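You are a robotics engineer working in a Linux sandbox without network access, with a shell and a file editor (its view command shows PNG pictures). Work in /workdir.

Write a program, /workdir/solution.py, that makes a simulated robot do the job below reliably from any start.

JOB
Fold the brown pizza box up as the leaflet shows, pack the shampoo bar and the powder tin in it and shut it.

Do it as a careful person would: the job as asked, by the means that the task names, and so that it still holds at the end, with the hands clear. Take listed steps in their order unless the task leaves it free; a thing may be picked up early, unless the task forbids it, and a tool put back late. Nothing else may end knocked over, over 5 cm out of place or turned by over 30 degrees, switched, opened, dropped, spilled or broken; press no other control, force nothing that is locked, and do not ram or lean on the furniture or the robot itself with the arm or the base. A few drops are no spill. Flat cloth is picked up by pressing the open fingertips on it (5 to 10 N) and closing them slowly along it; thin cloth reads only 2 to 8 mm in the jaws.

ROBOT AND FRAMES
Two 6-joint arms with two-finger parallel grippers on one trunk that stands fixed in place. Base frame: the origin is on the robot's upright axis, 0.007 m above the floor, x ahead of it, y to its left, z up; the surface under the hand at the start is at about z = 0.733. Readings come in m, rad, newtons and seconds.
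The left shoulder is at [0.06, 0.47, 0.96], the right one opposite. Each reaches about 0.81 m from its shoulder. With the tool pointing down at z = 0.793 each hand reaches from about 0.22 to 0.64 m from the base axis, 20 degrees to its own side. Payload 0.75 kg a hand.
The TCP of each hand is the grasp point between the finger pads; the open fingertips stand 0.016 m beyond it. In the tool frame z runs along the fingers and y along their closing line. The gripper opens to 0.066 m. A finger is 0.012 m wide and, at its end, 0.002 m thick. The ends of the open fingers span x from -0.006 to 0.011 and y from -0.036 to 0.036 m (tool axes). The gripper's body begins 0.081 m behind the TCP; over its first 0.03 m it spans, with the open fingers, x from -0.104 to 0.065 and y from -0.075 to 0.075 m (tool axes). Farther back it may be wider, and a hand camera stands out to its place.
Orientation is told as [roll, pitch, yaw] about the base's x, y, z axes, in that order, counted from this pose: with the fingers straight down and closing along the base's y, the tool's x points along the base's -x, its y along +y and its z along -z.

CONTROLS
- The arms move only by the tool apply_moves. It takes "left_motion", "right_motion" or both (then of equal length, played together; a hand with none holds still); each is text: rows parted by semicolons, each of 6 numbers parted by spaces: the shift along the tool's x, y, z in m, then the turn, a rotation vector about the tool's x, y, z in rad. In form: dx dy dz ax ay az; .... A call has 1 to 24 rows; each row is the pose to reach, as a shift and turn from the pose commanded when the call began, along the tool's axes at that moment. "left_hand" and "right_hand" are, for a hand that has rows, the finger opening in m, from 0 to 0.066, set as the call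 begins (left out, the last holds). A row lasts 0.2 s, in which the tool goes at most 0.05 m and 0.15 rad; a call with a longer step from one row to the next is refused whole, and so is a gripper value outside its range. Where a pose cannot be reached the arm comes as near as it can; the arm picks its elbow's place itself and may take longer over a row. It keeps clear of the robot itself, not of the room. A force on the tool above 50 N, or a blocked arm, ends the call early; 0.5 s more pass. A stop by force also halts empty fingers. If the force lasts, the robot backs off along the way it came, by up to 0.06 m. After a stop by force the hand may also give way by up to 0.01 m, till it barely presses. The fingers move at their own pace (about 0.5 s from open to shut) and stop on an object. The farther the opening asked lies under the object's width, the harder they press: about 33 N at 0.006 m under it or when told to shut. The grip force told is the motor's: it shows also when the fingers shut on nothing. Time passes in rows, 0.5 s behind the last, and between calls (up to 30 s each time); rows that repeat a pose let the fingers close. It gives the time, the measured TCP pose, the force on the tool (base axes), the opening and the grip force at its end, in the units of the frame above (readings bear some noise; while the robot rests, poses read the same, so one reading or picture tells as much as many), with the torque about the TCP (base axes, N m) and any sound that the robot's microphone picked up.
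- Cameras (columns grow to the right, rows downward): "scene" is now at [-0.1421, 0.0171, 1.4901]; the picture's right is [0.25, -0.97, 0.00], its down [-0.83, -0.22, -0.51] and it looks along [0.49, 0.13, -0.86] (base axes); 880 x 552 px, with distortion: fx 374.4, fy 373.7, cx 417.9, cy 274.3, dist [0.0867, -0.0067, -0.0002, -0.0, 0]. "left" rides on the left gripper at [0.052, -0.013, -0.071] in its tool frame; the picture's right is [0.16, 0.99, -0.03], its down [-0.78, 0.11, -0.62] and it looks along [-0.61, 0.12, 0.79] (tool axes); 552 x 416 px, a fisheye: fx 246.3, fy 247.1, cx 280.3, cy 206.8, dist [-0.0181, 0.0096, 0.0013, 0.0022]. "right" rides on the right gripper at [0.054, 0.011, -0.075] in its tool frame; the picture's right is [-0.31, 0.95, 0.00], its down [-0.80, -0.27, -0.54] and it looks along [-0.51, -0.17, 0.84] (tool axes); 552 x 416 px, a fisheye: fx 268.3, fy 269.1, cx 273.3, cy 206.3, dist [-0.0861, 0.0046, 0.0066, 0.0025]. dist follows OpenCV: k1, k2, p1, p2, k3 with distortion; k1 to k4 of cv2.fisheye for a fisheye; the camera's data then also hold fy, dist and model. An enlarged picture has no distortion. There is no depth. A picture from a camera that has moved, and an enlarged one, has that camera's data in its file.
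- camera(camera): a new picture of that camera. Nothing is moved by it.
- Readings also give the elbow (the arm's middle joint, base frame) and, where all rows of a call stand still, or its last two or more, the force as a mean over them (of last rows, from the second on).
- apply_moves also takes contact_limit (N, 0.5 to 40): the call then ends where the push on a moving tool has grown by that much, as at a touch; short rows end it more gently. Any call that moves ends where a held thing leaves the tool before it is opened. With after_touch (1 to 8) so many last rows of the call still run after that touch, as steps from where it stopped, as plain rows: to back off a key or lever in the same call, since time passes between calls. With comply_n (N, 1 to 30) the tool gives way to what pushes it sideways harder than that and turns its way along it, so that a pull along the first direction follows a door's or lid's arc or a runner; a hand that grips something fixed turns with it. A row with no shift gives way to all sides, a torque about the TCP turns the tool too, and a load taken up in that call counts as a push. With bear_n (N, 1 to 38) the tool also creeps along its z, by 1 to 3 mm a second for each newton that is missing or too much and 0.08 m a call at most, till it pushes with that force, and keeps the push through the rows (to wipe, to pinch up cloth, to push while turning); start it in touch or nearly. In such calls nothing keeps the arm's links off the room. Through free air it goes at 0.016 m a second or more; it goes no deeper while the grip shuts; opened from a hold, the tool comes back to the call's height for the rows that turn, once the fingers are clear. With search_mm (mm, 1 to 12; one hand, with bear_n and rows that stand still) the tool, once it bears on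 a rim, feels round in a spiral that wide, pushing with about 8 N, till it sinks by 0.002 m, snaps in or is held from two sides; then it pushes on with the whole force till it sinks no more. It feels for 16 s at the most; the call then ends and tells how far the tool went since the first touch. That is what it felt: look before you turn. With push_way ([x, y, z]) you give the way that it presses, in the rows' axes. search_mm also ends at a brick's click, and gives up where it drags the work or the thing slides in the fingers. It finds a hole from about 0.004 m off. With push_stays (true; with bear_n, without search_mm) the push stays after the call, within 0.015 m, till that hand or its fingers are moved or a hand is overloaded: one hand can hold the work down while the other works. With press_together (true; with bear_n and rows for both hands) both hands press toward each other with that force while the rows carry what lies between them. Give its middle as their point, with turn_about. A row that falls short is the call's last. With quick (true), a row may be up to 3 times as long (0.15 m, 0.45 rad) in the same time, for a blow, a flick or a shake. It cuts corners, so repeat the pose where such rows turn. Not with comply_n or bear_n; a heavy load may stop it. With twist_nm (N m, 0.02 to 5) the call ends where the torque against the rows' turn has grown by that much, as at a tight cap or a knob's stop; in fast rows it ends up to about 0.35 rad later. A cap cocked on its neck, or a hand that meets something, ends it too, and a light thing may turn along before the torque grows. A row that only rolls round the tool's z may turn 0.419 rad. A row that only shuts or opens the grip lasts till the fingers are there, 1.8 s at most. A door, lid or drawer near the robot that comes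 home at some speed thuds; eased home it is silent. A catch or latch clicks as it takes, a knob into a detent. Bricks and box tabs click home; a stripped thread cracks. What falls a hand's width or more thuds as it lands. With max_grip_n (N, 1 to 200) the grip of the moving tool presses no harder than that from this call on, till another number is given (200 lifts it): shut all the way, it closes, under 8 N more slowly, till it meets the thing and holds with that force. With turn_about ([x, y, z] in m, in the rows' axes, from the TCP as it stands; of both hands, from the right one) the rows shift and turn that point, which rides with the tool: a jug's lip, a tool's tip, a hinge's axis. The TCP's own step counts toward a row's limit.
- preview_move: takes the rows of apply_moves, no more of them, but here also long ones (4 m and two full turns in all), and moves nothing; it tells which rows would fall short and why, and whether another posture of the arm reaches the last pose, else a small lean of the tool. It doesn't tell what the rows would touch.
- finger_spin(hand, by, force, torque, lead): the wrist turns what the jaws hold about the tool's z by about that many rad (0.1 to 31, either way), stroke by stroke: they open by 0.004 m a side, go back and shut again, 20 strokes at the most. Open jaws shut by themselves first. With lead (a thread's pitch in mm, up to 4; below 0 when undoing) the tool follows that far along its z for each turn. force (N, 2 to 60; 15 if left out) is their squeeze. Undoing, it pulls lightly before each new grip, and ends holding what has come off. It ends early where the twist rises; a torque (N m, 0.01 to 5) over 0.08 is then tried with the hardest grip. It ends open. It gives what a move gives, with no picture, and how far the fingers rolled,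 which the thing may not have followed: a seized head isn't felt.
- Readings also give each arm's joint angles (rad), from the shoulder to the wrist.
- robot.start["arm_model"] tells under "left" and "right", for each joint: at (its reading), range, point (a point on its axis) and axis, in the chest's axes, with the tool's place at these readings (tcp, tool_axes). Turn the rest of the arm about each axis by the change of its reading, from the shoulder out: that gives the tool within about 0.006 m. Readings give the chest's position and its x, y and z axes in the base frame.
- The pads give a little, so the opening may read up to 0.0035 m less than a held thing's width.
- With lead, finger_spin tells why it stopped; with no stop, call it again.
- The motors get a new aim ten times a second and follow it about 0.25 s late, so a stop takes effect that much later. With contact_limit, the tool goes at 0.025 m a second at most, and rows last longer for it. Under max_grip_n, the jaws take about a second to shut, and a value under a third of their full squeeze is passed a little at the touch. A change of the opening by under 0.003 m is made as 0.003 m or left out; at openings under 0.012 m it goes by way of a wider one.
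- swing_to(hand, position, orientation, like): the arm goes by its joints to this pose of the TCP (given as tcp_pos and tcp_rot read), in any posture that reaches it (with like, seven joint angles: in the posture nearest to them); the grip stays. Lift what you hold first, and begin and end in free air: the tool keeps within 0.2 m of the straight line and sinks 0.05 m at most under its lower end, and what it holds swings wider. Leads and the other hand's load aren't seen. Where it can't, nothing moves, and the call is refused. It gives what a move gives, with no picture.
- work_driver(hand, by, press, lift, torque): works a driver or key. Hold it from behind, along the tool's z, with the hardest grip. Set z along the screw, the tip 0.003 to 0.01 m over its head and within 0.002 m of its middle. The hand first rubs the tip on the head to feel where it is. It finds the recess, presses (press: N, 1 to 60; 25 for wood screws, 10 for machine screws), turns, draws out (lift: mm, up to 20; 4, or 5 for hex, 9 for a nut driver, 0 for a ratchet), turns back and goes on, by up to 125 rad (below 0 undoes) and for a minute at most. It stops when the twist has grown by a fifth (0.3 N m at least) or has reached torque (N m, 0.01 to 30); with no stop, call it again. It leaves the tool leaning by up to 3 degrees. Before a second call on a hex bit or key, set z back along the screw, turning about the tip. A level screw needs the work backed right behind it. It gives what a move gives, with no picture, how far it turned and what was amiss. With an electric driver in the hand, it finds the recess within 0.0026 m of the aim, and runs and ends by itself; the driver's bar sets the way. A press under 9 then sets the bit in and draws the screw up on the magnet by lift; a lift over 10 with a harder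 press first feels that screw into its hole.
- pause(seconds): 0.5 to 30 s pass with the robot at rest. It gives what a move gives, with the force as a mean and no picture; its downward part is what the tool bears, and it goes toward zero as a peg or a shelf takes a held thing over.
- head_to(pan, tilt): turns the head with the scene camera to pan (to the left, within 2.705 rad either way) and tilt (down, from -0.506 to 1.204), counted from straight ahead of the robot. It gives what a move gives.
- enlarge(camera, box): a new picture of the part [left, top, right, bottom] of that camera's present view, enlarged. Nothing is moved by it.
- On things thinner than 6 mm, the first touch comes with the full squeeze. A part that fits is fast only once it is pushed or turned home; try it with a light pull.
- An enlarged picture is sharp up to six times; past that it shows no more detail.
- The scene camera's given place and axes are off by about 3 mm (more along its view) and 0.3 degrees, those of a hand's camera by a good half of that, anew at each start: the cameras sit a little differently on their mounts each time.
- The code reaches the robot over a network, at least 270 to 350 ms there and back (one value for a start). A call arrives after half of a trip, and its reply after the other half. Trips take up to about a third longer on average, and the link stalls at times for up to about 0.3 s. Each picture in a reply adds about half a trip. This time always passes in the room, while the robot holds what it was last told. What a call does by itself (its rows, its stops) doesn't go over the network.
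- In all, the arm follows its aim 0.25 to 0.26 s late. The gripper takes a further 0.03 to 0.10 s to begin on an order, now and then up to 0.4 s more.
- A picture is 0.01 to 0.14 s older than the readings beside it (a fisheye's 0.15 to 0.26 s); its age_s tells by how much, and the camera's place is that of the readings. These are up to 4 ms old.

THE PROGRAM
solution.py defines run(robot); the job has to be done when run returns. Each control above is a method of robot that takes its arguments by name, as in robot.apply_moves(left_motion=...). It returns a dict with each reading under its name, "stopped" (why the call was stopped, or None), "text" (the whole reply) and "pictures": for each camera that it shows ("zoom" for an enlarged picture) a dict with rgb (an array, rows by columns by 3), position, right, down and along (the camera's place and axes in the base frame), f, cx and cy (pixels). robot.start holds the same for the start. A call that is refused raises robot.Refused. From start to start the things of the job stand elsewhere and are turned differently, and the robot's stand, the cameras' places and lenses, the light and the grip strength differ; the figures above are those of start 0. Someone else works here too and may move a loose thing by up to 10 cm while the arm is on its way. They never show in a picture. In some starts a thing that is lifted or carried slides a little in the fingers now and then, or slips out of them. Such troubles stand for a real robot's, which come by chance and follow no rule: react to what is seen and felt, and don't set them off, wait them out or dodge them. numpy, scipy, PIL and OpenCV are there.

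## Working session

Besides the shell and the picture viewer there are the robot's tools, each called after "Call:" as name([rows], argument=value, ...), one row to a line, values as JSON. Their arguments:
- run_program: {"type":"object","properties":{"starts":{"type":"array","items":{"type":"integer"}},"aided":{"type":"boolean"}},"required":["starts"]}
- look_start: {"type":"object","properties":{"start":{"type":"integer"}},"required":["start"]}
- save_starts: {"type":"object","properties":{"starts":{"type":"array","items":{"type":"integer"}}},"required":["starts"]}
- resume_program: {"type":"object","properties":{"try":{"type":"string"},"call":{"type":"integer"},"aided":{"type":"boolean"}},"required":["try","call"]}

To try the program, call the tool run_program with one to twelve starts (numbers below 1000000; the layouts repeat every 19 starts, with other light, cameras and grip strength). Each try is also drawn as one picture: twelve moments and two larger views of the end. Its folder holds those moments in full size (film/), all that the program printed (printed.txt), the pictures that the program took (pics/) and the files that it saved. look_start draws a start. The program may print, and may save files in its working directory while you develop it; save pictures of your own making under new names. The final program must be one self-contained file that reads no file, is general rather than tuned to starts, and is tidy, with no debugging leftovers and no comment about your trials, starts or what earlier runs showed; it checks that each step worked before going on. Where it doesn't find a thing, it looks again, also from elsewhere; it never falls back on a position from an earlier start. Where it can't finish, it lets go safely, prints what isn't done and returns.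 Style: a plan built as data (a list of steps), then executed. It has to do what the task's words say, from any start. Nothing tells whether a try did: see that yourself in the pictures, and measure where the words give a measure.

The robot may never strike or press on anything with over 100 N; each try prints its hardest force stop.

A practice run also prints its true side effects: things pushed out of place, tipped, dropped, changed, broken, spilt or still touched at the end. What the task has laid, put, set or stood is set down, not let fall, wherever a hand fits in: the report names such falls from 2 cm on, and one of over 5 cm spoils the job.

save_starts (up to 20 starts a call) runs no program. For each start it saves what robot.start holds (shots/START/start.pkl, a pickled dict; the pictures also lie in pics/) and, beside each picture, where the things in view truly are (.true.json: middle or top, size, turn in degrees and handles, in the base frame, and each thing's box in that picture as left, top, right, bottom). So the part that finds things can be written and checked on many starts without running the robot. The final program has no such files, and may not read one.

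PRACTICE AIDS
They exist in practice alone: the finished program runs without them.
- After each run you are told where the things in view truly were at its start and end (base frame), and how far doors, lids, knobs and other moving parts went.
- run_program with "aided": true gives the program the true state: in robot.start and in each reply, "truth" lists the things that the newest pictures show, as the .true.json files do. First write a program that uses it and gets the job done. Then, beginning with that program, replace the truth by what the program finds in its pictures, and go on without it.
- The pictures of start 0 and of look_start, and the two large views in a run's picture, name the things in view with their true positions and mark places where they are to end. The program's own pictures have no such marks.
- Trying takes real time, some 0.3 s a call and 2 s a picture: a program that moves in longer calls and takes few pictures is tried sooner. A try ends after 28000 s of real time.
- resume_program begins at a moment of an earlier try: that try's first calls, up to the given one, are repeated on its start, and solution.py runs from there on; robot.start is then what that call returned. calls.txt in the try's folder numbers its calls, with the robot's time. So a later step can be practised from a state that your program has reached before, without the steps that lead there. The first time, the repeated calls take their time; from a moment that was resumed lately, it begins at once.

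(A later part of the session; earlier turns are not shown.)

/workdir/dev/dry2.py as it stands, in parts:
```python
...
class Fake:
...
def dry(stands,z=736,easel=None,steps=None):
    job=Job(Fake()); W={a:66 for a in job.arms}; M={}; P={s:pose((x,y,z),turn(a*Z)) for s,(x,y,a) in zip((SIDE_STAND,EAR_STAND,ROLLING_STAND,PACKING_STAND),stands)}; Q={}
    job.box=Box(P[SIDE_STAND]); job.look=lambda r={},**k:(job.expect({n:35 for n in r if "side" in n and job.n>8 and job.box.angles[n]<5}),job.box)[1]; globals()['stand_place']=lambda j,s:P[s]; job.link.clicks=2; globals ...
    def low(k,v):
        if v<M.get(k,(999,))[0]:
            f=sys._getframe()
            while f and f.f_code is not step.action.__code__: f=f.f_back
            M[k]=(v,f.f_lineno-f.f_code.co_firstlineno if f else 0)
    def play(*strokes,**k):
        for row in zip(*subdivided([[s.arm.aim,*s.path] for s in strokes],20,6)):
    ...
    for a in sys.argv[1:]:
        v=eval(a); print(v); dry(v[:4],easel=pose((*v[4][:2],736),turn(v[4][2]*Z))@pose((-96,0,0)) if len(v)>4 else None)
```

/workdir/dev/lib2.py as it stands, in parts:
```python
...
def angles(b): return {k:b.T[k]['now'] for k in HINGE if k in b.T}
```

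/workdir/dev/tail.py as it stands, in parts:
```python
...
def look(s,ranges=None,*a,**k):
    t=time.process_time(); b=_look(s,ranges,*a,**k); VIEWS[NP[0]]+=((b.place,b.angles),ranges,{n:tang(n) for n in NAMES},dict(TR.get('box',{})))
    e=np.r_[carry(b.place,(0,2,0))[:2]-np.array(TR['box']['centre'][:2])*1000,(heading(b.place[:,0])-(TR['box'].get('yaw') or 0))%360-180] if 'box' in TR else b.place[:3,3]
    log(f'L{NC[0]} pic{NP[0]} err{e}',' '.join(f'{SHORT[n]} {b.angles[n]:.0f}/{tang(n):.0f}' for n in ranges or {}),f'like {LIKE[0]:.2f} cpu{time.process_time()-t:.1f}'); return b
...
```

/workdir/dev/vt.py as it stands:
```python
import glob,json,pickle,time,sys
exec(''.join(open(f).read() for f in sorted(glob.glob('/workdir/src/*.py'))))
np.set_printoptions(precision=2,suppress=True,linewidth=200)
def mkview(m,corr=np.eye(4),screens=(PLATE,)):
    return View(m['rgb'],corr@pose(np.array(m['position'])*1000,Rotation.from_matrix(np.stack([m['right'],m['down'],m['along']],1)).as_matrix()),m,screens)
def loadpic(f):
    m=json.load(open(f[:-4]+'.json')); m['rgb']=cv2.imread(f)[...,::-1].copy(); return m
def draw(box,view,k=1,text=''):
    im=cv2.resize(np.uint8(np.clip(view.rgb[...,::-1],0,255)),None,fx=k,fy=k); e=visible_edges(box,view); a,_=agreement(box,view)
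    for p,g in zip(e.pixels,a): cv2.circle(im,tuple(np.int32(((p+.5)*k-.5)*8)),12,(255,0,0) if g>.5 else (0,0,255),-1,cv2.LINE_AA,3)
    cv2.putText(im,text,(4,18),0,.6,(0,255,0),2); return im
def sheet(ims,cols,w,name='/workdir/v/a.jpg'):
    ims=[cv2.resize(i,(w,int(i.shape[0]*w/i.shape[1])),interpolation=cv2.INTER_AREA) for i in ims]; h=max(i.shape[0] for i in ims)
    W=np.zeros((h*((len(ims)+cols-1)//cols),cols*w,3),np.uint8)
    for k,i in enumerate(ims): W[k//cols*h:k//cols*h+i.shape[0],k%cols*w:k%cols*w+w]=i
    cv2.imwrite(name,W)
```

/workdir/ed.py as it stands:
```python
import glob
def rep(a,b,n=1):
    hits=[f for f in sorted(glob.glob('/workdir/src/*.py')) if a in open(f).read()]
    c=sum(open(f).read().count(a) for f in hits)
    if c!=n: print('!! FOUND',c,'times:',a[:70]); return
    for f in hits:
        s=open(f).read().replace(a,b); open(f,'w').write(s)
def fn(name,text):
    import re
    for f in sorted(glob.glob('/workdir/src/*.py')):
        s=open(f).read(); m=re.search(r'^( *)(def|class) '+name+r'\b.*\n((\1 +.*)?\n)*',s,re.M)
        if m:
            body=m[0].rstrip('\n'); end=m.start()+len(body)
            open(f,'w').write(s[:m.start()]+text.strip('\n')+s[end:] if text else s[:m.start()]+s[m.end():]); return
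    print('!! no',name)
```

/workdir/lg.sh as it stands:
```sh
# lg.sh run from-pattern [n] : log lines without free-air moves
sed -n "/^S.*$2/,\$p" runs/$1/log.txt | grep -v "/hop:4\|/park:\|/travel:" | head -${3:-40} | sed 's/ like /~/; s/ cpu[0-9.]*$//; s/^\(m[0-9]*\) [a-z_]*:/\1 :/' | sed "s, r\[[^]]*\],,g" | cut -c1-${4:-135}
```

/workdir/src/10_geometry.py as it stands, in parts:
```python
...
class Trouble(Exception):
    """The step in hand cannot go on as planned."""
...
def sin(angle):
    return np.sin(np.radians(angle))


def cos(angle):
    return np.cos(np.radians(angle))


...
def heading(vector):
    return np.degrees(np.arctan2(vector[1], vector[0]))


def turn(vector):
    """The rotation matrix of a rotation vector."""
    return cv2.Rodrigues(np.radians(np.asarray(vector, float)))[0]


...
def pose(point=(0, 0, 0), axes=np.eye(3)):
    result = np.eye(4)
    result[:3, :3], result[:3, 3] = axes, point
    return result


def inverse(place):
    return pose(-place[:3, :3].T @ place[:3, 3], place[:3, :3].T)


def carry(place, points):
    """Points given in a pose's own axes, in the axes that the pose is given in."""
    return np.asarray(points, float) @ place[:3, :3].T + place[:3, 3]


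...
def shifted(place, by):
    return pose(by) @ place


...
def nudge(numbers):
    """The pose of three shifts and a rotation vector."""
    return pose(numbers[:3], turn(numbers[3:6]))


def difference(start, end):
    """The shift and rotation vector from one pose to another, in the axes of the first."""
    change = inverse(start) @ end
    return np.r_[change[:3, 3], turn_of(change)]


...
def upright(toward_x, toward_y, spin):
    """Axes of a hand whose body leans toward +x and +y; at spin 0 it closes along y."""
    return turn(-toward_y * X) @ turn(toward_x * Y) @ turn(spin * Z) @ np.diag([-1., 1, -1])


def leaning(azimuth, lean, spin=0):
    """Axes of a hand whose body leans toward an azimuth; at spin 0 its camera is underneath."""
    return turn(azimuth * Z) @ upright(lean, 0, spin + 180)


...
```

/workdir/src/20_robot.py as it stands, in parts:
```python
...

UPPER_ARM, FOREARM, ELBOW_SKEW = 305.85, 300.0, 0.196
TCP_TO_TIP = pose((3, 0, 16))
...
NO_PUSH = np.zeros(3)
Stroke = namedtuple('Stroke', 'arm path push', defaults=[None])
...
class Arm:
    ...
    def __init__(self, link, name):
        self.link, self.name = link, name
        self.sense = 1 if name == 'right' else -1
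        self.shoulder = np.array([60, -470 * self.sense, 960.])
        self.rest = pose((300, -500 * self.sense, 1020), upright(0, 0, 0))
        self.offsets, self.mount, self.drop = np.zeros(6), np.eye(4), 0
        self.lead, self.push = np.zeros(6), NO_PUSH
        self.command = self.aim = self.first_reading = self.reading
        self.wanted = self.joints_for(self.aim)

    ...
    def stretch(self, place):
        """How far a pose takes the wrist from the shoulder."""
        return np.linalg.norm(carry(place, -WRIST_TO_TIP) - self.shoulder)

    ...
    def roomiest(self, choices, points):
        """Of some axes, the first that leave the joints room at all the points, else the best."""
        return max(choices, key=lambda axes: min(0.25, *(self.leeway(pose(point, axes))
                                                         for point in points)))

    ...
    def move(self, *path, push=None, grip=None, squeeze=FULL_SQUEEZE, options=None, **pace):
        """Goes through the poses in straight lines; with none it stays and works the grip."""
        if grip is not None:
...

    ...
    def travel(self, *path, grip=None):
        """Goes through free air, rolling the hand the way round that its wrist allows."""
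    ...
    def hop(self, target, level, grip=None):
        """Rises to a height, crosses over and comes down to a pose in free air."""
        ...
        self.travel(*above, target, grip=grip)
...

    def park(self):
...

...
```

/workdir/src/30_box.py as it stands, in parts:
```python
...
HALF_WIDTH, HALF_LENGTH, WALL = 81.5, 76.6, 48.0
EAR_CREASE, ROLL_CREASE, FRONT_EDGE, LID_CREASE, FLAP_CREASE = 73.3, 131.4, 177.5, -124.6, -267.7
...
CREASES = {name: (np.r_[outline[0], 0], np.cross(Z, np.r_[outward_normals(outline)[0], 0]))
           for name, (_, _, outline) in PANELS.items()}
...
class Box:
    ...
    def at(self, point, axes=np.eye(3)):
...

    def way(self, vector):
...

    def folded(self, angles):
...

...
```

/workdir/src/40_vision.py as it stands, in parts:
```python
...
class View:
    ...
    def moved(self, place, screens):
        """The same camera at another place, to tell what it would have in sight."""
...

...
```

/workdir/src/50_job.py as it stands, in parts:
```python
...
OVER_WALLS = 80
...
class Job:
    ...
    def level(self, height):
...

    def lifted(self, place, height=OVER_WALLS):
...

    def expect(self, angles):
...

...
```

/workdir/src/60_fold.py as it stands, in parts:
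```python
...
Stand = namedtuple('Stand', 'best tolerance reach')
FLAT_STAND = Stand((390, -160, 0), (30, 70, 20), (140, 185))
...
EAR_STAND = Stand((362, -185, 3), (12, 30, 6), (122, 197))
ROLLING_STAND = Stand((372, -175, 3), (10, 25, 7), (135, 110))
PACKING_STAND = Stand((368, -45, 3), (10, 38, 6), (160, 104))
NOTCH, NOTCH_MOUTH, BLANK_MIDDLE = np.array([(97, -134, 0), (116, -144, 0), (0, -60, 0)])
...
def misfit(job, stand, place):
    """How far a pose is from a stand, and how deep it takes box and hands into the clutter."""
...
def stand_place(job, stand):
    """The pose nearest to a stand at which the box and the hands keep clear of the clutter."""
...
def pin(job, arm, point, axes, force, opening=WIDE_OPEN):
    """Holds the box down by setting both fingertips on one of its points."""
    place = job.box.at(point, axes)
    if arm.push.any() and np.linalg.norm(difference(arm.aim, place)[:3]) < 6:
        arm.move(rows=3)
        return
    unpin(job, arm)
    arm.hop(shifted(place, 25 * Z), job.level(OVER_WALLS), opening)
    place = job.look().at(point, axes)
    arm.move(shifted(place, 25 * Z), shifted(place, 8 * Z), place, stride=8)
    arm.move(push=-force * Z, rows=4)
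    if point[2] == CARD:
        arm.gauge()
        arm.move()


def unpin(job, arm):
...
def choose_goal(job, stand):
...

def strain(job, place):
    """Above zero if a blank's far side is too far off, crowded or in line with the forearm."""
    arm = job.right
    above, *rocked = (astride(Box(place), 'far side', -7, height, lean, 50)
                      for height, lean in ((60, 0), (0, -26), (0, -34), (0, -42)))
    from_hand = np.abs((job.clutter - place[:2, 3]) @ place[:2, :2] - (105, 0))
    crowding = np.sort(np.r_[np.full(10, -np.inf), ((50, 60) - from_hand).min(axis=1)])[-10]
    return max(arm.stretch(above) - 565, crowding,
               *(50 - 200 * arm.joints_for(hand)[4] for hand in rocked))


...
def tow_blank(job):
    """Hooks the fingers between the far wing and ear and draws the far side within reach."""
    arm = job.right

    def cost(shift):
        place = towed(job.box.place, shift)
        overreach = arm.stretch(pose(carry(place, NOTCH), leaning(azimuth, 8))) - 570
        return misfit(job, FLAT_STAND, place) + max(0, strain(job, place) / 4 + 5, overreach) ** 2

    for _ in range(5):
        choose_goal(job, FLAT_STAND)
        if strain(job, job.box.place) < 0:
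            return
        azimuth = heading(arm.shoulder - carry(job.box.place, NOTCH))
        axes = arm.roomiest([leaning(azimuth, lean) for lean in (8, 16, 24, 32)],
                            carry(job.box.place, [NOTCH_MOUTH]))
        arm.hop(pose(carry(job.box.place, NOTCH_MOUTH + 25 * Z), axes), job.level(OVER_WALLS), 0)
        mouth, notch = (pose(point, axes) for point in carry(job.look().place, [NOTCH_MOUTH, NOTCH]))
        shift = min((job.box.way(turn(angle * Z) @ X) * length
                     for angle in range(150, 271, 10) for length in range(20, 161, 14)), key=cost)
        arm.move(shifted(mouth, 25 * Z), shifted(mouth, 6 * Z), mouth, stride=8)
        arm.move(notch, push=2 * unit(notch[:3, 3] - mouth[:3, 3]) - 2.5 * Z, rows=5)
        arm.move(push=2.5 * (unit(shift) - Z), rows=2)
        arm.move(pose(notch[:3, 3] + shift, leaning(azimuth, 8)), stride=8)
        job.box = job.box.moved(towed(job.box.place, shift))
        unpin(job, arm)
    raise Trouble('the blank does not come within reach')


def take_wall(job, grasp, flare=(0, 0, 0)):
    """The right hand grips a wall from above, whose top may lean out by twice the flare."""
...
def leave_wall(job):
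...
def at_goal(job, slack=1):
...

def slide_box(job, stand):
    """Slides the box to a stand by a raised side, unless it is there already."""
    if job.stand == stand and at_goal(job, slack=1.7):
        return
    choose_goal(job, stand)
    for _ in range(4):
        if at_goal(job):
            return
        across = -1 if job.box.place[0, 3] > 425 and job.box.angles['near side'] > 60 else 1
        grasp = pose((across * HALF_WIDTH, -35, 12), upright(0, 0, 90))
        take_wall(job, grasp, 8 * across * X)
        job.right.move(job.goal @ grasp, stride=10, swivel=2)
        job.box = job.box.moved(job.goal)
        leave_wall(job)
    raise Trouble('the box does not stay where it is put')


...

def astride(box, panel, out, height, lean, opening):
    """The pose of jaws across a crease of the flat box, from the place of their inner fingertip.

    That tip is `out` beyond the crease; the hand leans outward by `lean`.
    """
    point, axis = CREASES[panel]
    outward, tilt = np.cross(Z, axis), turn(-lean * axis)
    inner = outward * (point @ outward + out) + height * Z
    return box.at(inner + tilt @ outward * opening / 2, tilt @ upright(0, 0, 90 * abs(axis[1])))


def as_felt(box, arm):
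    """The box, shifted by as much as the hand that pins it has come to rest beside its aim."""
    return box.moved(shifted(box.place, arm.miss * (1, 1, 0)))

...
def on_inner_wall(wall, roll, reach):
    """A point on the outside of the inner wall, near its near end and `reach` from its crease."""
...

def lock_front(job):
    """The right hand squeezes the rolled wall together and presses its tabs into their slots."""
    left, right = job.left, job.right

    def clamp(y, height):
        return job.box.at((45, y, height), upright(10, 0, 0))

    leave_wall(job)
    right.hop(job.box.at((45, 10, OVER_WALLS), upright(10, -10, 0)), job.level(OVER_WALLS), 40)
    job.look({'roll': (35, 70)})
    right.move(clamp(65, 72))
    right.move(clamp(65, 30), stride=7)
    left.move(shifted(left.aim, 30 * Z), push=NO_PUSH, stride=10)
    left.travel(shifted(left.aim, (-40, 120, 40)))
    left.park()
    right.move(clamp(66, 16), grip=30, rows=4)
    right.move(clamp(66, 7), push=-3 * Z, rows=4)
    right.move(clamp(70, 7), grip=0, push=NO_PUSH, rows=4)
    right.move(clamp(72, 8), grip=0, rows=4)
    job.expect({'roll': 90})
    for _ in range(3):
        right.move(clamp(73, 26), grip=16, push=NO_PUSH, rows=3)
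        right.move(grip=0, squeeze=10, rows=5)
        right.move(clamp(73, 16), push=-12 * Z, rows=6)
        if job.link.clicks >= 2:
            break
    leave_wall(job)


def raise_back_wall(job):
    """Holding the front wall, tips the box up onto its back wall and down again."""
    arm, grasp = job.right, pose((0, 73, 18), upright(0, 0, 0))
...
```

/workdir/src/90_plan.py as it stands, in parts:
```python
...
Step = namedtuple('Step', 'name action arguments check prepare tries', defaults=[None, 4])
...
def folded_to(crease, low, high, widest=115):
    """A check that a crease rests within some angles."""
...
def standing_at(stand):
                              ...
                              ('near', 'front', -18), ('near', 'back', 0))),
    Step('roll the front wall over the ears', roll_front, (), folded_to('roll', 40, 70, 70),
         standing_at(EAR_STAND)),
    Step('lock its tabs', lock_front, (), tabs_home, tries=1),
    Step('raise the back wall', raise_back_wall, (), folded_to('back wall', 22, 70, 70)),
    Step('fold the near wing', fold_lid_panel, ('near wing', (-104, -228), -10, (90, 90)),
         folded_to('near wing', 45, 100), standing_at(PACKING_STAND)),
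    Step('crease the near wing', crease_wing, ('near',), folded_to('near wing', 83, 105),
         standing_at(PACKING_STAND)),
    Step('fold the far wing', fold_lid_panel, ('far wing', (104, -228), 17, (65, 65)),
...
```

```bash
cd /workdir && grep -n "PLATE" src/*.py; sh lg.sh 061_start3 "fold the near wing" 60 190; cat runs/061_start3/printed.txt
```

```text
src/40_vision.py:3:PLATE = (np.eye(4), np.array([[(-400, -700, 700)], [(179, 700, 834)]], float))
src/50_job.py:43:        screens = [PLATE, *self.left.screens(), *self.right.screens()]
src/50_job.py:138:            view = camera.moved(place @ camera.place, [PLATE, (place, hand_blocks(WIDE_OPEN))])
S446 t885 fold the near wing | [ 376. -182.  735.] -178.0 fs=89 ns=89 ffe=90 nfe=90 fbe=83 nbe=83 fw=90 roll=90 bw=32
L447 pic90 err[-0.1  1.6  0.8] ~0.90
L449 pic92 err[-0.1  1.6  0.8] ~0.90
m450 <lambda>:0/slide_box:10 r [88.8 -34.5 70 ] e[-0.7 0.5 2 ] w50.4 F[0 1 2]
m451 <lambda>:0/slide_box:10 r [87.7 -36.4 68.2] e[-1.8 -1.4 0.2] w50.4 F[-6 -4 1]
L452 pic93 err[-0.1  1.6  0.8] ~0.90
m453 <lambda>:0/slide_box:10 r [89.2 -33.8 14.6] e[-0.3 1.2 2.6] w50.4 F[1 0 2]
m454 <lambda>:0/slide_box:10 r [84.9 -33.4 13.6] e[3.4 1.6 1.6] w1.8 F[8 4 0] box[381 -182 735 -178]
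m455 <lambda>:0/slide_box:11 r [59.6 -16.7 13.7] e[3.9 1.9 1.7] w1.8 F[7 4 0] box[358 -158 735 177]
m456 <lambda>:0/slide_box:13 r [84.3 -32.5 12.9] e[2.8 2.5 0.9] w44.2 F[7 4 -4]
m457 <lambda>:0/slide_box:13 r [82.4 -32.3 78.4] e[0.9 2.7 -1.6] w44.2 F[0 -1 -5]
L458 pic94 err[-0.3  0.8  0.2] ~0.93
m459 :11/brace:3 l [-9.3 62.1 74.6] e[-9.3 -3.9 -1.4] w66.0 F[-4 6 3]
m460 :11/brace:3 l [-10.2 60.8 74.6] e[-10.2 -5.2 -1.4] w66.0 F[-5 7 2]
L461 pic95 err[-0.4  0.9  0.2] ~0.93
m462 :11/brace:3 l [-3.7 63.8 52.8] e[-3.7 -2.2 1.8] w66.0 F[-4 5 4]
m463 :11/brace:3 l [-3.4 64.6 51 ] e[-3.4 -1.4 -0 ] w65.8 F[0 -2 18]
m464 :14/behind_lid:4 r [-39.1 -319.5 249.3] e[0.9 0.5 -0.7] w44.2 F[-2 2 -2]
m465 :14/behind_lid:8 r [-111.1 -307 105 ] e[2.5 -53.3 -0.8] w50.2 F[2 -1 2] SHORT row 9 (row 9: the arm would meet the robot's body; short by 0.029 m and 0.017 rad)
m466 :19/ease_off:2 r [-109.8 -310.4 113.8] e[1.2 -3.4 -0.4] w50.2 F[3 -1 -4]
m467 :19/open_wide:1 r [-110.3 -309.9 114.4] e[0.8 -2.8 0.2] w66.0 F[3 0 -5]
m468 :19/draw_back:1 r [-123.3 -344 168.8] e[-3.4 1.8 -0.7] w66.0 F[1 0 -4]
m469 :19/rise:1 r [-122.1 -345.4 199.2] e[-2.1 0.5 -0.8] w66.0 F[-1 1 -4]
m470 :19/unwind:8 r [-44.8 -343.8 282.9] e[-3.9 -0.5 -4.6] w66.0 F[-4 0 -3]
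m471 :19/settle:4 r [-43.6 -343.8 282 ] e[-2.7 -0.5 -5.5] w66.0 F[-5 1 -4]
m472 :19/ease_off:2 l [-3.4 65.3 51.7] e[-3.4 -0.7 -2.3] w66.0 F[2 -2 -4]
m473 :19/open_wide:1 l [-3.3 65.3 51.8] e[-3.3 -0.7 -2.2] w66.0 F[1 -1 -4]
m474 :19/draw_back:1 l [5.6 106.5 110.6] e[5.6 2.2 -0.6] w66.0 F[5 -7 -3]
m475 :19/rise:1 l [2.5 109 199.5] e[2.5 4.7 -0.5] w66.0 F[0 1 -4]
m476 :19/unwind:8 l [-91.2 655.3 284 ] e[-1.7 -0.3 -3.4] w66.0 F[-4 -1 -5]
m477 :19/settle:4 l [-89.9 658 280.4] e[-0.5 2.5 -7.1] w66.0 F[-4 1 -4]
L478 pic96 err[-0.7  1.7  0. ] nwi 1/0~0.94
L479 pic97 err[-0.8  1.7  0. ] ~0.94
m480 :11/brace:3 l [-0.5 71.1 68.1] e[-0.5 5.1 -7.9] w66.0 F[-5 7 3]
m481 :11/brace:3 l [-0.6 71.4 69.1] e[-0.6 5.4 -6.9] w66.0 F[-5 7 2]
L482 pic98 err[-0.8  1.7  0. ] ~0.94
m483 :11/brace:3 l [0.5 63.8 51.1] e[0.5 -2.2 0.1] w66.0 F[-5 6 4]
m484 :11/brace:3 l [1.5 63.7 50.1] e[1.5 -2.3 -0.9] w66.0 F[-2 2 22] box[358 -156 735 177]
m485 :14/behind_lid:4 r [-39.6 -320.8 252.8] e[0.4 -0.8 2.8] w66.0 F[1 0 2]
m486 :14/behind_lid:8 r [-108.7 -255.4 109.7] e[4.9 -1.6 4 ] w50.0 F[3 -4 -3]
m487 :14/behind_lid:9 r [-110.8 -254.4 109.3] e[2.8 -0.6 3.6] w50.0 F[-3 1 1]
L488 pic99 err[-0.5  0.9 -0. ] ~0.93
m489 :16 r [-110.5 -238.9 96.8] e[-6.5 -31.6 18.9] w50.0 F[2 -2 4] SHORT row 3 (row 3: the arm would meet the robot's body; short by 0.009 m and 0.0 rad)
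m490 :16 r [-110.5 -238.9 96.8] e[-6.5 -31.6 18.9] w50.0 F[0 -2 4] SHORT row 1 (row 1: the arm would meet the robot's body; short by 0.025 m and 0.017 rad)
m491 :19/ease_off:2 r [-108.9 -240.9 104.6] e[1.6 -2 -1.4] w50.0 F[2 -2 -5]
m492 :19/open_wide:1 r [-108.9 -239.9 105.3] e[1.7 -1.1 -0.7] w66.0 F[3 0 2]
m493 :19/draw_back:1 r [-120.4 -273.9 158.9] e[-1.2 3 -3.4] w66.0 F[-1 2 -4]
m494 :19/rise:1 r [-121.2 -274.1 197.2] e[-2 2.8 -2.8] w66.0 F[-1 0 -4]
m495 :19/unwind:8 r [-42.1 -342.3 278.4] e[-2.8 3.2 -9.1] w66.0 F[-5 -1 -4]
m496 :19/settle:4 r [-43.4 -343.9 278.8] e[-4.2 1.6 -8.7] w66.0 F[-5 0 -3]
m497 :19/ease_off:2 l [0.5 62.5 53 ] e[0.9 -3.3 -1 ] w66.0 F[2 -3 -4]
m498 :19/open_wide:1 l [0.5 62.5 53 ] e[0.9 -3.3 -1 ] w66.0 F[2 -2 -5]
m499 :19/draw_back:1 l [6.4 106.4 110.3] e[6.8 2.3 -0.9] w66.0 F[5 -6 -4]
m500 :19/rise:1 l [3.4 108.7 197.5] e[3.8 4.6 -2.5] w66.0 F[-1 0 -4]
m501 :19/unwind:8 l [-90.6 652.2 281.6] e[1.4 -0.9 -5.9] w66.0 F[-4 -2 -3]
m502 :19/settle:4 l [-89.7 652.1 278.9] e[2.4 -1 -8.6] w66.0 F[-5 0 -4]
L503 pic100 err[-0.5  1.1 -0. ] nwi 1/0~0.94
L504 pic101 err[-0.5  1.1 -0. ] ~0.94
m505 :11/brace:3 l [-0.3 72.1 66 ] e[-0.3 6.1 -10 ] w66.0 F[-5 7 3]
m506 :11/brace:3 l [0.6 72.9 67.7] e[0.6 6.9 -8.3] w66.0 F[-5 8 3]
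Trying to crease the far side: the check did not pass.
Trying to fold the near wing: right hand out of reach, approached as far as the arm can: row 9 (row 9: the arm would meet the robot's body; short by 0.029 m and 0.017 rad).
Trying to fold the near wing: right hand out of reach, approached as far as the arm can: row 1 (row 1: the arm would meet the robot's body; short by 0.025 m and 0.017 rad).
Trying to crease the near wing: the check did not pass.
Trying to crease the near wing: the left hand did not get where it was sent.
Trying to crease the near wing: right hand out of reach, approached as far as the arm can: row 1 (row 1: the arm would meet the robot's body; short by 0.016 m and 0.07 rad).
Trying to crease the near wing: right hand out of reach, approached as far as the arm can: row 1 (row 1: the arm would meet the robot's body; short by 0.023 m and 0.087 rad).
FAILED crease the near wing
```

```bash
cd /workdir && cat > /tmp/e.py <<'EOF'
import sys; sys.path.insert(0,'/workdir')
from ed import *
rep("PACKING_STAND = Stand(", "WING_STAND = Stand((378, -45, 4), (7, 45, 3), (124, 104))\nPACKING_STAND = Stand(")
fn('strain','''
def strain(job, place):
    """Above zero if a blank's far side is too far off or too crowded to be pried up."""
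    from_hand = np.abs((job.clutter - place[:2, 3]) @ place[:2, :2] - (105, 0))
    crowding = np.sort(np.r_[np.full(10, -np.inf), ((50, 60) - from_hand).min(axis=1)])[-10]
    return max(job.right.stretch(place @ pose((100, 0, 60), upright(0, 0, 90))) - 565, crowding)
''')
rep('''    for _ in range(5):
        choose_goal(job, FLAT_STAND)
        if strain(job, job.box.place) < 0:
            return
''','''    for slack in (0, 4, 8, 12):
        choose_goal(job, FLAT_STAND)
        if strain(job, job.box.place) < slack:
            return
''')
rep('''        unpin(job, arm)
    raise Trouble('the blank does not come within reach')
''','''        unpin(job, arm)
''')
fn('astride','''
def astride(box, panel, out, height, lean, opening):
    """The pose of jaws across the crease of a side, from the place of their inner fingertip.

    That tip is `out` beyond the crease and the hand leans outward by `lean`. Where it would come
    into line with the forearm, it also leans along the crease.
    """
    point, axis = CREASES[panel]
    outward, tilt = np.cross(Z, axis), turn(-lean * axis)
    bearing = heading(carry(inverse(box.place), SHOULDERS['right']) * -1 + HALF_WIDTH * X)
    skew = np.clip(0.66 * (27 - bearing), 0, 22) * (panel == 'far side')
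    inner = outward * (point @ outward + out) + (height + 5.5 * sin(skew)) * Z
    return box.at(inner + tilt @ outward * opening / 2, tilt @ upright(0, skew, 90))
''')
rep("heading(carry(inverse(box.place), SHOULDERS['right']) * -1 + HALF_WIDTH * X)","heading(HALF_WIDTH * X - carry(inverse(box.place), SHOULDERS['right']))")
rep("UPPER_ARM, FOREARM, ELBOW_SKEW =","SHOULDERS = {'left': np.array([60, 470, 960.]), 'right': np.array([60, -470, 960.])}\nUPPER_ARM, FOREARM, ELBOW_SKEW =")
rep("self.shoulder = np.array([60, -470 * self.sense, 960.])","self.shoulder = SHOULDERS[name]")
fn('slide_box','''
def slide_box(job, stand):
    """Slides the box to a stand by a raised side, unless it stands well enough already."""
    if job.stand == stand and at_goal(job, slack=1.7):
        return
    choose_goal(job, stand)
    for _ in range(4):
        if at_goal(job) or misfit(job, stand, job.box.place) < 1.3:
            return
        across = -1 if job.box.place[0, 3] > 425 and job.box.angles['near side'] > 60 else 1
        take_to_goal(job, across)
        leave_wall(job)
    raise Trouble('the box does not stay where it is put')
''')
rep('''def slide_box(job, stand):''','''def take_to_goal(job, across):
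    grasp = pose((across * HALF_WIDTH, -35, 12), upright(0, 0, 90))
    take_wall(job, grasp, 8 * across * X)
    job.right.move(job.goal @ grasp, stride=10, swivel=2)
    job.box = job.box.moved(job.goal)


def slide_box(job, stand):''')
fn('roll_front','''
def raise_front(job):
    """The right hand tips the blank by its near side; the left gets under the front wall.

    As the wall comes up, the box is slid toward the left hand into the room that this frees.
    """
    left, right, opening = job.left, job.right, 34
    grasp = pose((-HALF_WIDTH, -15, 14), upright(0, -22, -90))
    goal = stand_place(job, ROLLING_STAND)
    axes = left.roomiest([leaning(azimuth, 42, 90) for azimuth in (90, 82, 75, 100, 110)],
                         np.linspace(carry(job.box.place, (-50, 180, 10)),
                                     carry(goal, (-50, 50, 80)), 8))

    def scoop(point, place=None):
        place = job.box.place if place is None else place
        return pose(carry(place, point) - axes[:, 1] * opening / 2, axes)

    unpin(job, left)
    take_wall(job, grasp, -6 * X)
    left.hop(scoop((-50, 200, 40)), job.level(OVER_WALLS), opening)
    start = job.look().place
    held = right.aim
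    right.move(shifted(held, 14 * Z), rows=3)
    left.move(scoop((-50, 194, 40)), scoop((-50, 192, 8)))
    left.move(scoop((-50, 188, 1.5)), rows=3)
    left.move(scoop((-50, 164, 1.5)), stride=5)
    job.link.play(Stroke(left, [scoop(on_inner_wall(15, 8, 32))]), Stroke(right, [held], -4 * Z),
                  stride=6)
    left.move(*(scoop(on_inner_wall(*stage)) for stage in ((28, 10, 30), (45, 10, 26))), stride=8)
    places = [start @ nudge(difference(start, goal) * share) for share in (0.4, 0.75, 1, 1)]
    job.link.play(Stroke(left, [scoop(on_inner_wall(wall, 10, 26), place)
                                for wall, place in zip((58, 70, 82, 90), places)]),
                  Stroke(right, [place @ inverse(start) @ held for place in places]),
                  stride=7, swivel=1.7)
    job.box = job.box.moved(goal).folded({'front wall': 45})
    left.move(scoop((-50, 105, 95)), scoop((-50, 135, 120)), stride=12)
    leave_wall(job)


def roll_front(job):
    """The left hand turns the inner wall over the ears and holds it down there."""
    left = job.left

    def finger(wall, roll, reach, short=0):
        overhang = (FRONT_EDGE - ROLL_CREASE - reach) * max(0, cos(wall + 2 * roll))
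        return job.box.at(on_inner_wall(wall, roll, reach) + (-5, overhang + short, 0),
                          leaning(122, 38))

    job.stand, job.goal = ROLLING_STAND, stand_place(job, ROLLING_STAND)
    take_to_goal(job, across=1)
    job.right.move(push=-4 * Z, rows=2)
    job.expect({'far side': 90})
    left.hop(job.box.at((-55, 170, 115), leaning(122, 38)), job.level(130), 0)
    box = job.look({'front wall': (20, 92), 'roll': (0, 60)})
    wall, roll = box.angles['front wall'], np.clip(box.angles['roll'], 0, 40)
    reach = np.interp(roll, (10, 25), (26, 8))
    left.move(job.lifted(finger(wall, roll, reach, 25), 115), finger(wall, roll, reach, 25),
              stride=15)
    left.move(*(finger(*stage, reach, 3)
                for stage in np.linspace((wall, roll), (90, max(roll, 12)), 10)), stride=10)
    for roll in (max(roll, 28), 45):
        left.move(finger(90, roll, np.interp(roll, (28, 45), (reach, 26))), stride=5,
                  push=box.way((0, -cos(2 * roll), -sin(2 * roll))) * 3)
    left.move(box.at((-55, 47, 46), leaning(122, 38)), push=-4 * Z, rows=4)
    job.expect({'front wall': 88, 'roll': 52, 'far front ear': 90, 'near front ear': 90,
                'near side': 90})
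    leave_wall(job)
''')
fn('lock_front','''
def lock_front(job):
    """The right hand squeezes the rolled wall together and presses its tabs into their slots."""
    left, right = job.left, job.right

    def clamp(y, height, lean=0):
        return job.box.at((45, y, height), upright(10, lean, 0))

    right.hop(clamp(10, OVER_WALLS, -10), job.level(OVER_WALLS), 44)
    box = job.look({'front wall': (45, 95), 'roll': (25, 70)})
    if box.angles['front wall'] + 2 * box.angles['roll'] < 155:
        raise Trouble('the inner wall has slipped from under the finger')
    out = np.clip(WALL * cos(box.angles['front wall']), 0, 14)
    right.move(clamp(67 + out, 74, 8))
    right.move(clamp(67 + out, 48, 8), clamp(67, 30), stride=7)
    left.move(shifted(left.aim, 30 * Z), push=NO_PUSH, stride=10)
    left.travel(shifted(left.aim, (-40, 120, 40)))
    left.park()
    right.move(clamp(66, 16), grip=30, rows=4)
    right.move(clamp(66, 7), push=-3 * Z, rows=4)
    right.move(clamp(70, 7), grip=0, push=NO_PUSH, rows=4)
    right.move(clamp(72, 8), grip=0, rows=4)
    job.expect({'front wall': 90, 'roll': 90})
    for _ in range(3):
        right.move(clamp(73, 26), grip=16, push=NO_PUSH, rows=3)
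        right.move(grip=0, squeeze=10, rows=5)
        right.move(clamp(73, 16), push=-12 * Z, rows=6)
        if job.link.clicks >= 2:
            break
    leave_wall(job)
''')
rep('''    Step('roll the front wall over the ears', roll_front, (), folded_to('roll', 40, 70, 70),
         standing_at(EAR_STAND)),
    Step('lock its tabs', lock_front, (), tabs_home, tries=1),
''','''    Step('raise the front wall', raise_front, (), folded_to('front wall', 28, 100, 100),
         standing_at(EAR_STAND)),
    Step('roll it over the ears and lock its tabs', lock_front, (), tabs_home, roll_front),
''')
rep("folded_to('near wing', 45, 100), standing_at(PACKING_STAND)","folded_to('near wing', 45, 100), standing_at(WING_STAND)")
rep("folded_to('near wing', 83, 105),\n         standing_at(PACKING_STAND)","folded_to('near wing', 83, 105),\n         standing_at(WING_STAND)")
EOF
python /tmp/e.py
sed -i 's/zip((SIDE_STAND,EAR_STAND,ROLLING_STAND,PACKING_STAND),stands)/zip((SIDE_STAND,EAR_STAND,ROLLING_STAND,WING_STAND,PACKING_STAND),stands)/; s/dry(v\[:4\],easel=pose((\*v\[4\]\[:2\],736),turn(v\[4\]\[2\]\*Z))@pose((-96,0,0)) if len(v)>4/dry(v[:5],easel=pose((*v[5][:2],736),turn(v[5][2]*Z))@pose((-96,0,0)) if len(v)>5/; s/globals()\[.clutter.\]=lambda j:0/globals()["clutter"]=lambda j:np.zeros((0,2))/' dev/dry2.py
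cat dev/st.py; python dev/st.py 061_start1 061_start3 061_start9; sed -n '/^def fitted/,/^def searched/p' src/40_vision.py
```

```text
# plot clutter and the stands chosen, from the state saved by runs
import sys,glob,pickle
exec(''.join(open(f).read() for f in sorted(glob.glob('/workdir/src/*.py'))))
ims=[]
for run in sys.argv[1:]:
    S=pickle.load(open(f'/workdir/runs/{run}/state.pkl','rb')); k=[k for k in S if pickle.loads(S[k])[0]['clutter'] is not None]
    if not k: continue
    d,box=pickle.loads(S[k[-1]])[:2]
    class J: level=Job.level
    job=J(); job.clutter=d['clutter']; job.box=Box(*box)
    im=np.full((280,620,3),255,np.uint8); P=lambda p:np.int32(np.c_[(380-p[:,1])/2,(700-p[:,0])/2])
    for p in P(job.clutter): cv2.circle(im,tuple(map(int,p)),1,(0,0,0),-1)
    o=run
    for st,c in ((None,(160,160,160)),(SIDE_STAND,(0,0,255)),(EAR_STAND,(0,160,0)),(ROLLING_STAND,(255,0,0)),(PACKING_STAND,(200,0,200))):
        pl=job.box.place if st is None else stand_place(job,st); o+=f' | {pl[0,3]:.0f} {pl[1,3]:.0f} {heading(pl[:,0]):.0f}'
        for n,p in PANELS.items():
            if st in(ROLLING_STAND,PACKING_STAND) and n!='base': continue
            cv2.polylines(im,[P(carry(pl,np.insert(p.outline,2,0,axis=1)))],True,c,1)
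    print(o); cv2.putText(im,run,(5,15),0,.5,(0,0,0)); ims.append(im)
if len(ims)%2: ims.append(ims[0]*0)
cv2.imwrite('/workdir/v/a.jpg',np.vstack([np.hstack(ims[i:i+2]) for i in range(0,len(ims),2)]))
061_start1 | 378 -221 -6 | 384 -298 -10 | 362 -298 0 | 372 -212 -4 | 363 -197 -6
061_start3 | 358 -155 -3 | 379 -241 -2 | 368 -252 3 | 367 -175 -0 | 353 -159 -3
061_start9 | 387 -177 -9 | 399 -185 -6 | 386 -170 -9 | 377 -175 6 | 378 -168 6
def fitted(box, view, freedoms=SLIDING, creases=(), reaches=(20, 12, 6, 3)):
    """Draws the box onto the nearby edges of a picture, in rounds of shrinking reach (pixels)."""
    for reach in reaches:
        edges = visible_edges(box, view)
        offsets = np.linspace(-reach, reach, 49)
        drop = brown_drop(view, edges, offsets) * (1 - 0.3 * (offsets / max(reach, 12)) ** 2)
        best = offsets[drop.argmax(axis=1)]
        found = (drop.max(axis=1) > 0.035) & (np.abs(best) < reach)
        edges = Edges(*(part[found] for part in edges))
        targets = edges.pixels + (best[found, None] + EDGE_BLEED) * edges.normals
        box = pulled(box, view, edges, targets, freedoms, creases, reach / 5)
    return box


def searched(box, view, turns, freedoms=SLIDING):
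```

View /workdir/v/a.jpg

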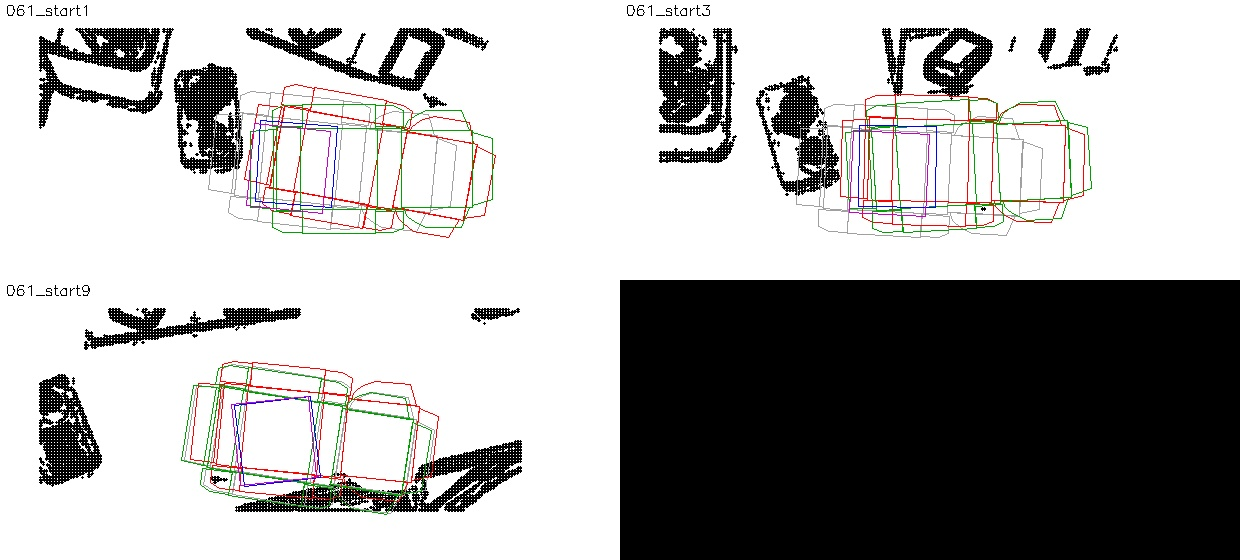

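```bash
cd /workdir && sed -n '/^def outlines/,/^def /p' src/4*.py; grep -n "^S\|^L" runs/061_start9/log.txt | sed -n 1,200p | cut -c1-110 | grep -A4 "^[0-9]*:S.*\(near side\|far front\)"
```

```text
def outlines(view, middle, reach, height, grain):
    """Points at which sharp edges show, as if they were all at one height."""
    light = map_of(view, middle, reach, height, grain).mean(axis=2)
    sharp = np.abs(blurred(light, 0.8) - blurred(light, 1.8)) > 0.02
    _, labels, stats, _ = cv2.connectedComponentsWithStats(
        cv2.morphologyEx(np.uint8(sharp), cv2.MORPH_CLOSE, np.ones((3, 3))))
    cells = np.argwhere(sharp & (stats[labels, cv2.CC_STAT_AREA] > 150))
    return middle + np.c_[cells * grain - reach, np.full(len(cells), height)]


def find_tray(points, middle):
155:S181 t369 raise the near side | [ 390. -189.  745.] -178.0 fs=77 ffe=-1 fbe=-1
156:L182 pic47 err[-2.5  4.1  0.9]  like 0.98 cpu0.2
157:L183 pic48 err[-2.5  4.1  0.9]  like 0.98 cpu0.1
160:L186 pic49 err[-2.5  4.1  0.9] ns -0/0 like 0.98 cpu0.5
173:L199 pic50 err[-2.6  4.8  0.3] ns 19/20 like 0.95 cpu0.5
--
212:S237 t477 crease the near side | [ 410. -179.  745.] -179.0 fs=76 ns=69
213:L238 pic55 err[-1.9  4.2  0.4]  like 0.98 cpu0.1
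216:L241 pic56 err[-1.9  4.3  0.4]  like 0.98 cpu0.1
217:L243 pic58 err[-1.9  4.3  0.4]  like 0.98 cpu0.2
220:L246 pic59 err[-1.9  4.3  0.4]  like 0.98 cpu0.1
--
249:S274 t536 fold the far front ear in | [ 405. -185.  745.] -179.0 fs=77 ns=84 nfe=-12 nbe=-12
252:L277 pic63 err[-2.5  4.3  0.9]  like 0.89 cpu0.1
253:L279 pic65 err[-2.4  4.3  1. ]  like 0.89 cpu0.1
256:L282 pic66 err[-2.4  4.3  0.9]  like 0.88 cpu0.1
262:L288 pic67 err[-2.4  4.6  0.4]  like 0.88 cpu0.2
```

```bash
cd /workdir && cat src/45_goods_vision.py src/70_pack.py
```

```text
# ---------------------------------------------------------------------------- seeing the goods
# The finders search a map of the bench that reaches so far (x, y) around a point on the table.

Thing = namedtuple('Thing', 'place size')
GOODS_TOP, TRAY_RIM = 24, 12
TRAY_SIZES = ((174, 212), (100, 124))


def map_of(view, middle, reach, height, grain=1):
    """The logarithm of the colours on a level above the table."""
    return np.log(view.from_above(middle + height * Z, reach, grain).rgb + 15)


def find_bar(view, middle, reach):
    """The bar lies where both its top and its bottom fall within the green silhouette."""
    silhouettes = []
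    for height in (GOODS_TOP, 6):
        red, green, blue = cv2.split(blurred(map_of(view, middle, reach, height), 1))
        tint = green - np.maximum(red, blue)
        plain, strongest = np.percentile(tint, 75), blurred(tint, 3)
        cells = np.argwhere(tint > max(0.1, (plain + strongest.max()) / 2))
        peak = np.unravel_index(strongest.argmax(), tint.shape)
        cells = cells[np.linalg.norm(cells - peak, axis=1) < 105]
        if len(cells) < 300:
            return None
        silhouettes.append(cv2.convexHull(np.float32(cells - reach)))
    area, footprint = cv2.intersectConvexConvex(*silhouettes)
    if area < 2000:
        return None
    centre, (length, width), angle = cv2.minAreaRect(footprint)
    if length < width:
        length, width, angle = width, length, angle + 90
    if 56 < length < 88 and 36 < width < 61:
        return Thing(pose(middle + (*centre, 0), turn(angle * Z)), np.array([length, width]) + 3)
    return None


def find_tin(view, middle, reach):
    """The tin is the most perfect circle of about its size."""
    along_x, along_y = np.gradient(blurred(map_of(view, middle, reach, GOODS_TOP).mean(axis=2), 0.7))
    slope = along_x + 1j * along_y
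    trend = slope ** 2 / (np.abs(slope) ** 2 + 0.012 ** 2)
    spokes = np.add.outer(np.arange(-32, 33), 1j * np.arange(-32, 33))
    trials = []
    for radius in np.arange(19, 31):
        ring = np.clip(1.3 - np.abs(np.abs(spokes) - radius), 0, 1)
        stencil = ring * np.exp(-2j * np.angle(spokes)) / ring.sum()
        _, roundness, _, (y, x) = cv2.minMaxLoc(fftconvolve(trend, stencil, mode='same').real)
        trials.append((roundness, x - reach[0], y - reach[1], 0))
    roundness, *offset = max(trials)
    return Thing(pose(middle + offset), np.array([59, 59])) if roundness > 0.62 else None


def outlines(view, middle, reach, height, grain):
    """Points at which sharp edges show, as if they were all at one height."""
    light = map_of(view, middle, reach, height, grain).mean(axis=2)
    sharp = np.abs(blurred(light, 0.8) - blurred(light, 1.8)) > 0.02
    _, labels, stats, _ = cv2.connectedComponentsWithStats(
        cv2.morphologyEx(np.uint8(sharp), cv2.MORPH_CLOSE, np.ones((3, 3))))
    cells = np.argwhere(sharp & (stats[labels, cv2.CC_STAT_AREA] > 150))
    return middle + np.c_[cells * grain - reach, np.full(len(cells), height)]


def find_tray(points, middle):
    """The rectangle of a tray's size around a place that takes in most of the outline points."""
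    trials, marks = [], np.arange(-180, 181, 2)
    gaps = marks - marks[:, None]
    for angle in range(0, 180, 2):
        local = (points - middle) @ turn(angle * Z)
        pairs = []
        for axis, (least, most) in enumerate(TRAY_SIZES):
            across = local[np.abs(local[:, 1 - axis]) < 60, axis]
            counts = np.sqrt(np.sum(np.abs(across - marks[:, None]) < 3, axis=1))
            fits = (least <= gaps) & (gaps <= most) & (marks > 20) & (marks[:, None] < -20)
            _, count, _, ends = cv2.minMaxLoc((counts + counts[:, None]) * fits)
            pairs.append((count, marks[list(ends)].mean(), np.ptp(marks[list(ends)])))
        counts, centre, size = np.transpose(pairs)
        trials.append((counts.sum(), Thing(pose(middle, turn(angle * Z)) @ pose((*centre, 0)), size)))
    return max(trials, key=lambda trial: trial[0])[1]


# -------------------------------------------------------------------------------------- packing
# A grasp is the hand's pose in a good's axes; a slot is a good's x and y in the box's axes.

Kind = namedtuple('Kind', 'finder turns slots')
GOODS = {
    'bar': Kind(find_bar, (0, 180), list(itertools.product((-25, 25), (12, -6, -24)))),
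    'tin': Kind(find_tin, range(0, 360, 15), list(itertools.product((-33, 33), (22, 5, -15, -34))))}
ROOM_INSIDE = ((-72, -73), (72, 62))
CARRYING = 70


def rim(thing, height):
    """Points round a thing at some height; one as wide as it is long is round."""
    ring = np.stack([cos(np.arange(0, 360, 3)), sin(np.arange(0, 360, 3))], axis=1)
    if thing.size[0] > thing.size[1]:
        ring /= np.abs(ring).max(axis=1, keepdims=True)
    return carry(thing.place, np.insert(ring * thing.size / 2, 2, height, axis=1))


def find_goods(job):
    """Looks for both goods all over the bench, then closely where each seems to be."""
    job.goods = {}
    for y in (150, -150):
        middle, reach = np.array([440, y, job.level(0)]), np.array([250, 330])
        view = job.close_up_around(middle, reach)
        for name, kind in GOODS.items():
            rough = None if name in job.goods else kind.finder(view, middle, reach)
            if rough is not None:
                close = kind.finder(job.close_up(rim(rough, 0)), rough.place[:3, 3], (70, 70))
                job.goods.update({} if close is None else {name: close})
        if len(job.goods) == len(GOODS):
            return


def obstacles(job, name):
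    """Points on top of what may be in the hand's way: box, tray, other good and tall clutter."""
    middle, reach = job.goods[name].place[:3, 3], np.array([195, 195])
    view = job.close_up_around(middle, reach)
    points = off_box(job, view, outlines(view, middle, reach, TRAY_RIM, 1.5))
    tray = find_tray(points, middle)
    beyond = (np.abs(carry(inverse(tray.place), points)[:, :2]) > tray.size / 2 + 20).any(axis=1)
    return np.vstack([job.box.outline(), rim(tray, TRAY_RIM),
                      *(points[beyond][::12] + height * Z for height in (35, 70)),
                      *(rim(good, GOODS_TOP) for other, good in job.goods.items() if other != name)])


def free_slots(job, name):
    others = [rim(good, 0) for other, good in job.goods.items() if other != name]
    return [slot for slot in GOODS[name].slots if all(
        np.linalg.norm(points - carry(job.box.place, (*slot, 0)), axis=1).min() > 28
        for points in others)]


def plan_carry(job, name):
    """The hand, and its poses at the good and in the box, that leave most room all the way."""
    good, turns, points = job.goods[name], GOODS[name].turns, obstacles(job, name)
    slots = [job.box.at((*slot, 0), turn(90 * Z)) for slot in free_slots(job, name)]
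    tilts = [swung((0, 2.8 * angle, 0), angle * X) for angle in (-11, 11)]
    low, high = hand_blocks(min(good.size[1] + 10, WIDE_OPEN))

    def ease(arm, place):
        """1 where joints and hand have all the room they need, 0 where either has none."""
        room = min(1, arm.leeway(place) / 0.2)
        if room < 0:
            return -np.inf
        local = carry(inverse(place), points)[:, None]
        return min(room, np.maximum(low - local, local - high).max(axis=2).min() / 5)

    def best(arm, places):
        rated = [(ease(arm, place) - 3 * abs(place[2, 1]), place) for place in places]
        return sorted(rated, key=lambda entry: -entry[0])[:12]

    plans = []
    for arm, lean, height in itertools.product(job.arms, (0, 14, -14, 25, -25, 35, -35), (9, 16)):
        grasps = [pose(height * Z, leaning(angle, lean)) for angle in turns]
        picks = best(arm, [good.place @ grasp @ tilt
                           for grasp in grasps for tilt in (np.eye(4), *tilts)])
        puts = best(arm, [slot @ grasp for grasp in grasps for slot in slots if picks[0][0] > -5])
        for (at_pick, pick), (at_put, put) in itertools.product(picks, puts):
            effort = (abs(turn_of(put @ inverse(pick))[2]) + 3 * abs(lean)) / 900 + height / 12
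            plans.append((min(at_pick, at_put) - effort, arm, pick, put))
    for merit, arm, pick, put in sorted(plans, key=lambda plan: -plan[0]):
        ends = [job.lifted(place, CARRYING) for place in (pick, put)]
        if merit > -5 and min(map(arm.leeway, subdivided([ends], 30, 5)[0])) > 0.03:
            return arm, inverse(good.place) @ pick, inverse(job.box.place) @ put
    raise Trouble(f'neither hand can carry the {name} to the box')


def set_down(job, arm, place):
    arm.move(job.lifted(place, CARRYING), stride=15)
    arm.move(shifted(place, 8 * Z), place, stride=12, rows=3)
    arm.move(push=-2 * Z, rows=2)
    arm.move(grip=arm.opening + 9, push=NO_PUSH, rows=3)
    arm.move(job.lifted(arm.aim), stride=15)


def pack(job, name):
    """Takes a good from wherever it lies and sets it down in the box."""
    clear_view(job)
    job.look()
    find_goods(job)
    if name not in job.goods:
        job.turn_head()
        raise Trouble(f'the {name} is not in sight')
    arm, grasp, put = plan_carry(job, name)
    good = job.goods[name]
    arm.hop(job.lifted(good.place @ grasp, CARRYING), job.level(230), good.size[1] + 14)
    seen = GOODS[name].finder(job.hand_view(arm), good.place[:3, 3], (70, 70))
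    if seen is None or np.linalg.norm(seen.place[:3, 3] - good.place[:3, 3]) > 15:
        raise Trouble(f'the {name} is no longer where it was')
    pick = min((seen.place @ swung((0, 0, 0), angle * Z) @ grasp for angle in (0, 180)),
               key=lambda place: np.linalg.norm(difference(arm.aim, place)[3:]))
    arm.move(job.lifted(pick, CARRYING), shifted(pick, 20 * Z), pick, stride=12)
    arm.move(grip=0, squeeze=15, rows=6)
    if abs(arm.opening - seen.size[1]) > 14:
        raise Trouble(f'the {name} is not between the fingers')
    width, home = arm.opening, pick
    try:
        arm.move(job.lifted(pick, CARRYING), job.lifted(job.box.place @ put, CARRYING), stride=20)
        put = job.look().place @ put
        home = put if arm.leeway(put) > 0 else pick
    finally:
        if arm.opening > width - 12:
            set_down(job, arm, home)


def packed(name):
    """A check that a good lies in the box, clear of the lid's way and leaving room for the next."""
    def check(job):
        clear_view(job)
        job.look()
        find_goods(job)
        if name not in job.goods:
            return False
        outline = carry(inverse(job.box.place), rim(job.goods[name], 0))[:, :2]
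        return (np.clip(outline, *ROOM_INSIDE) == outline).all() and bool(free_slots(job, 'tin'))
    return check
```

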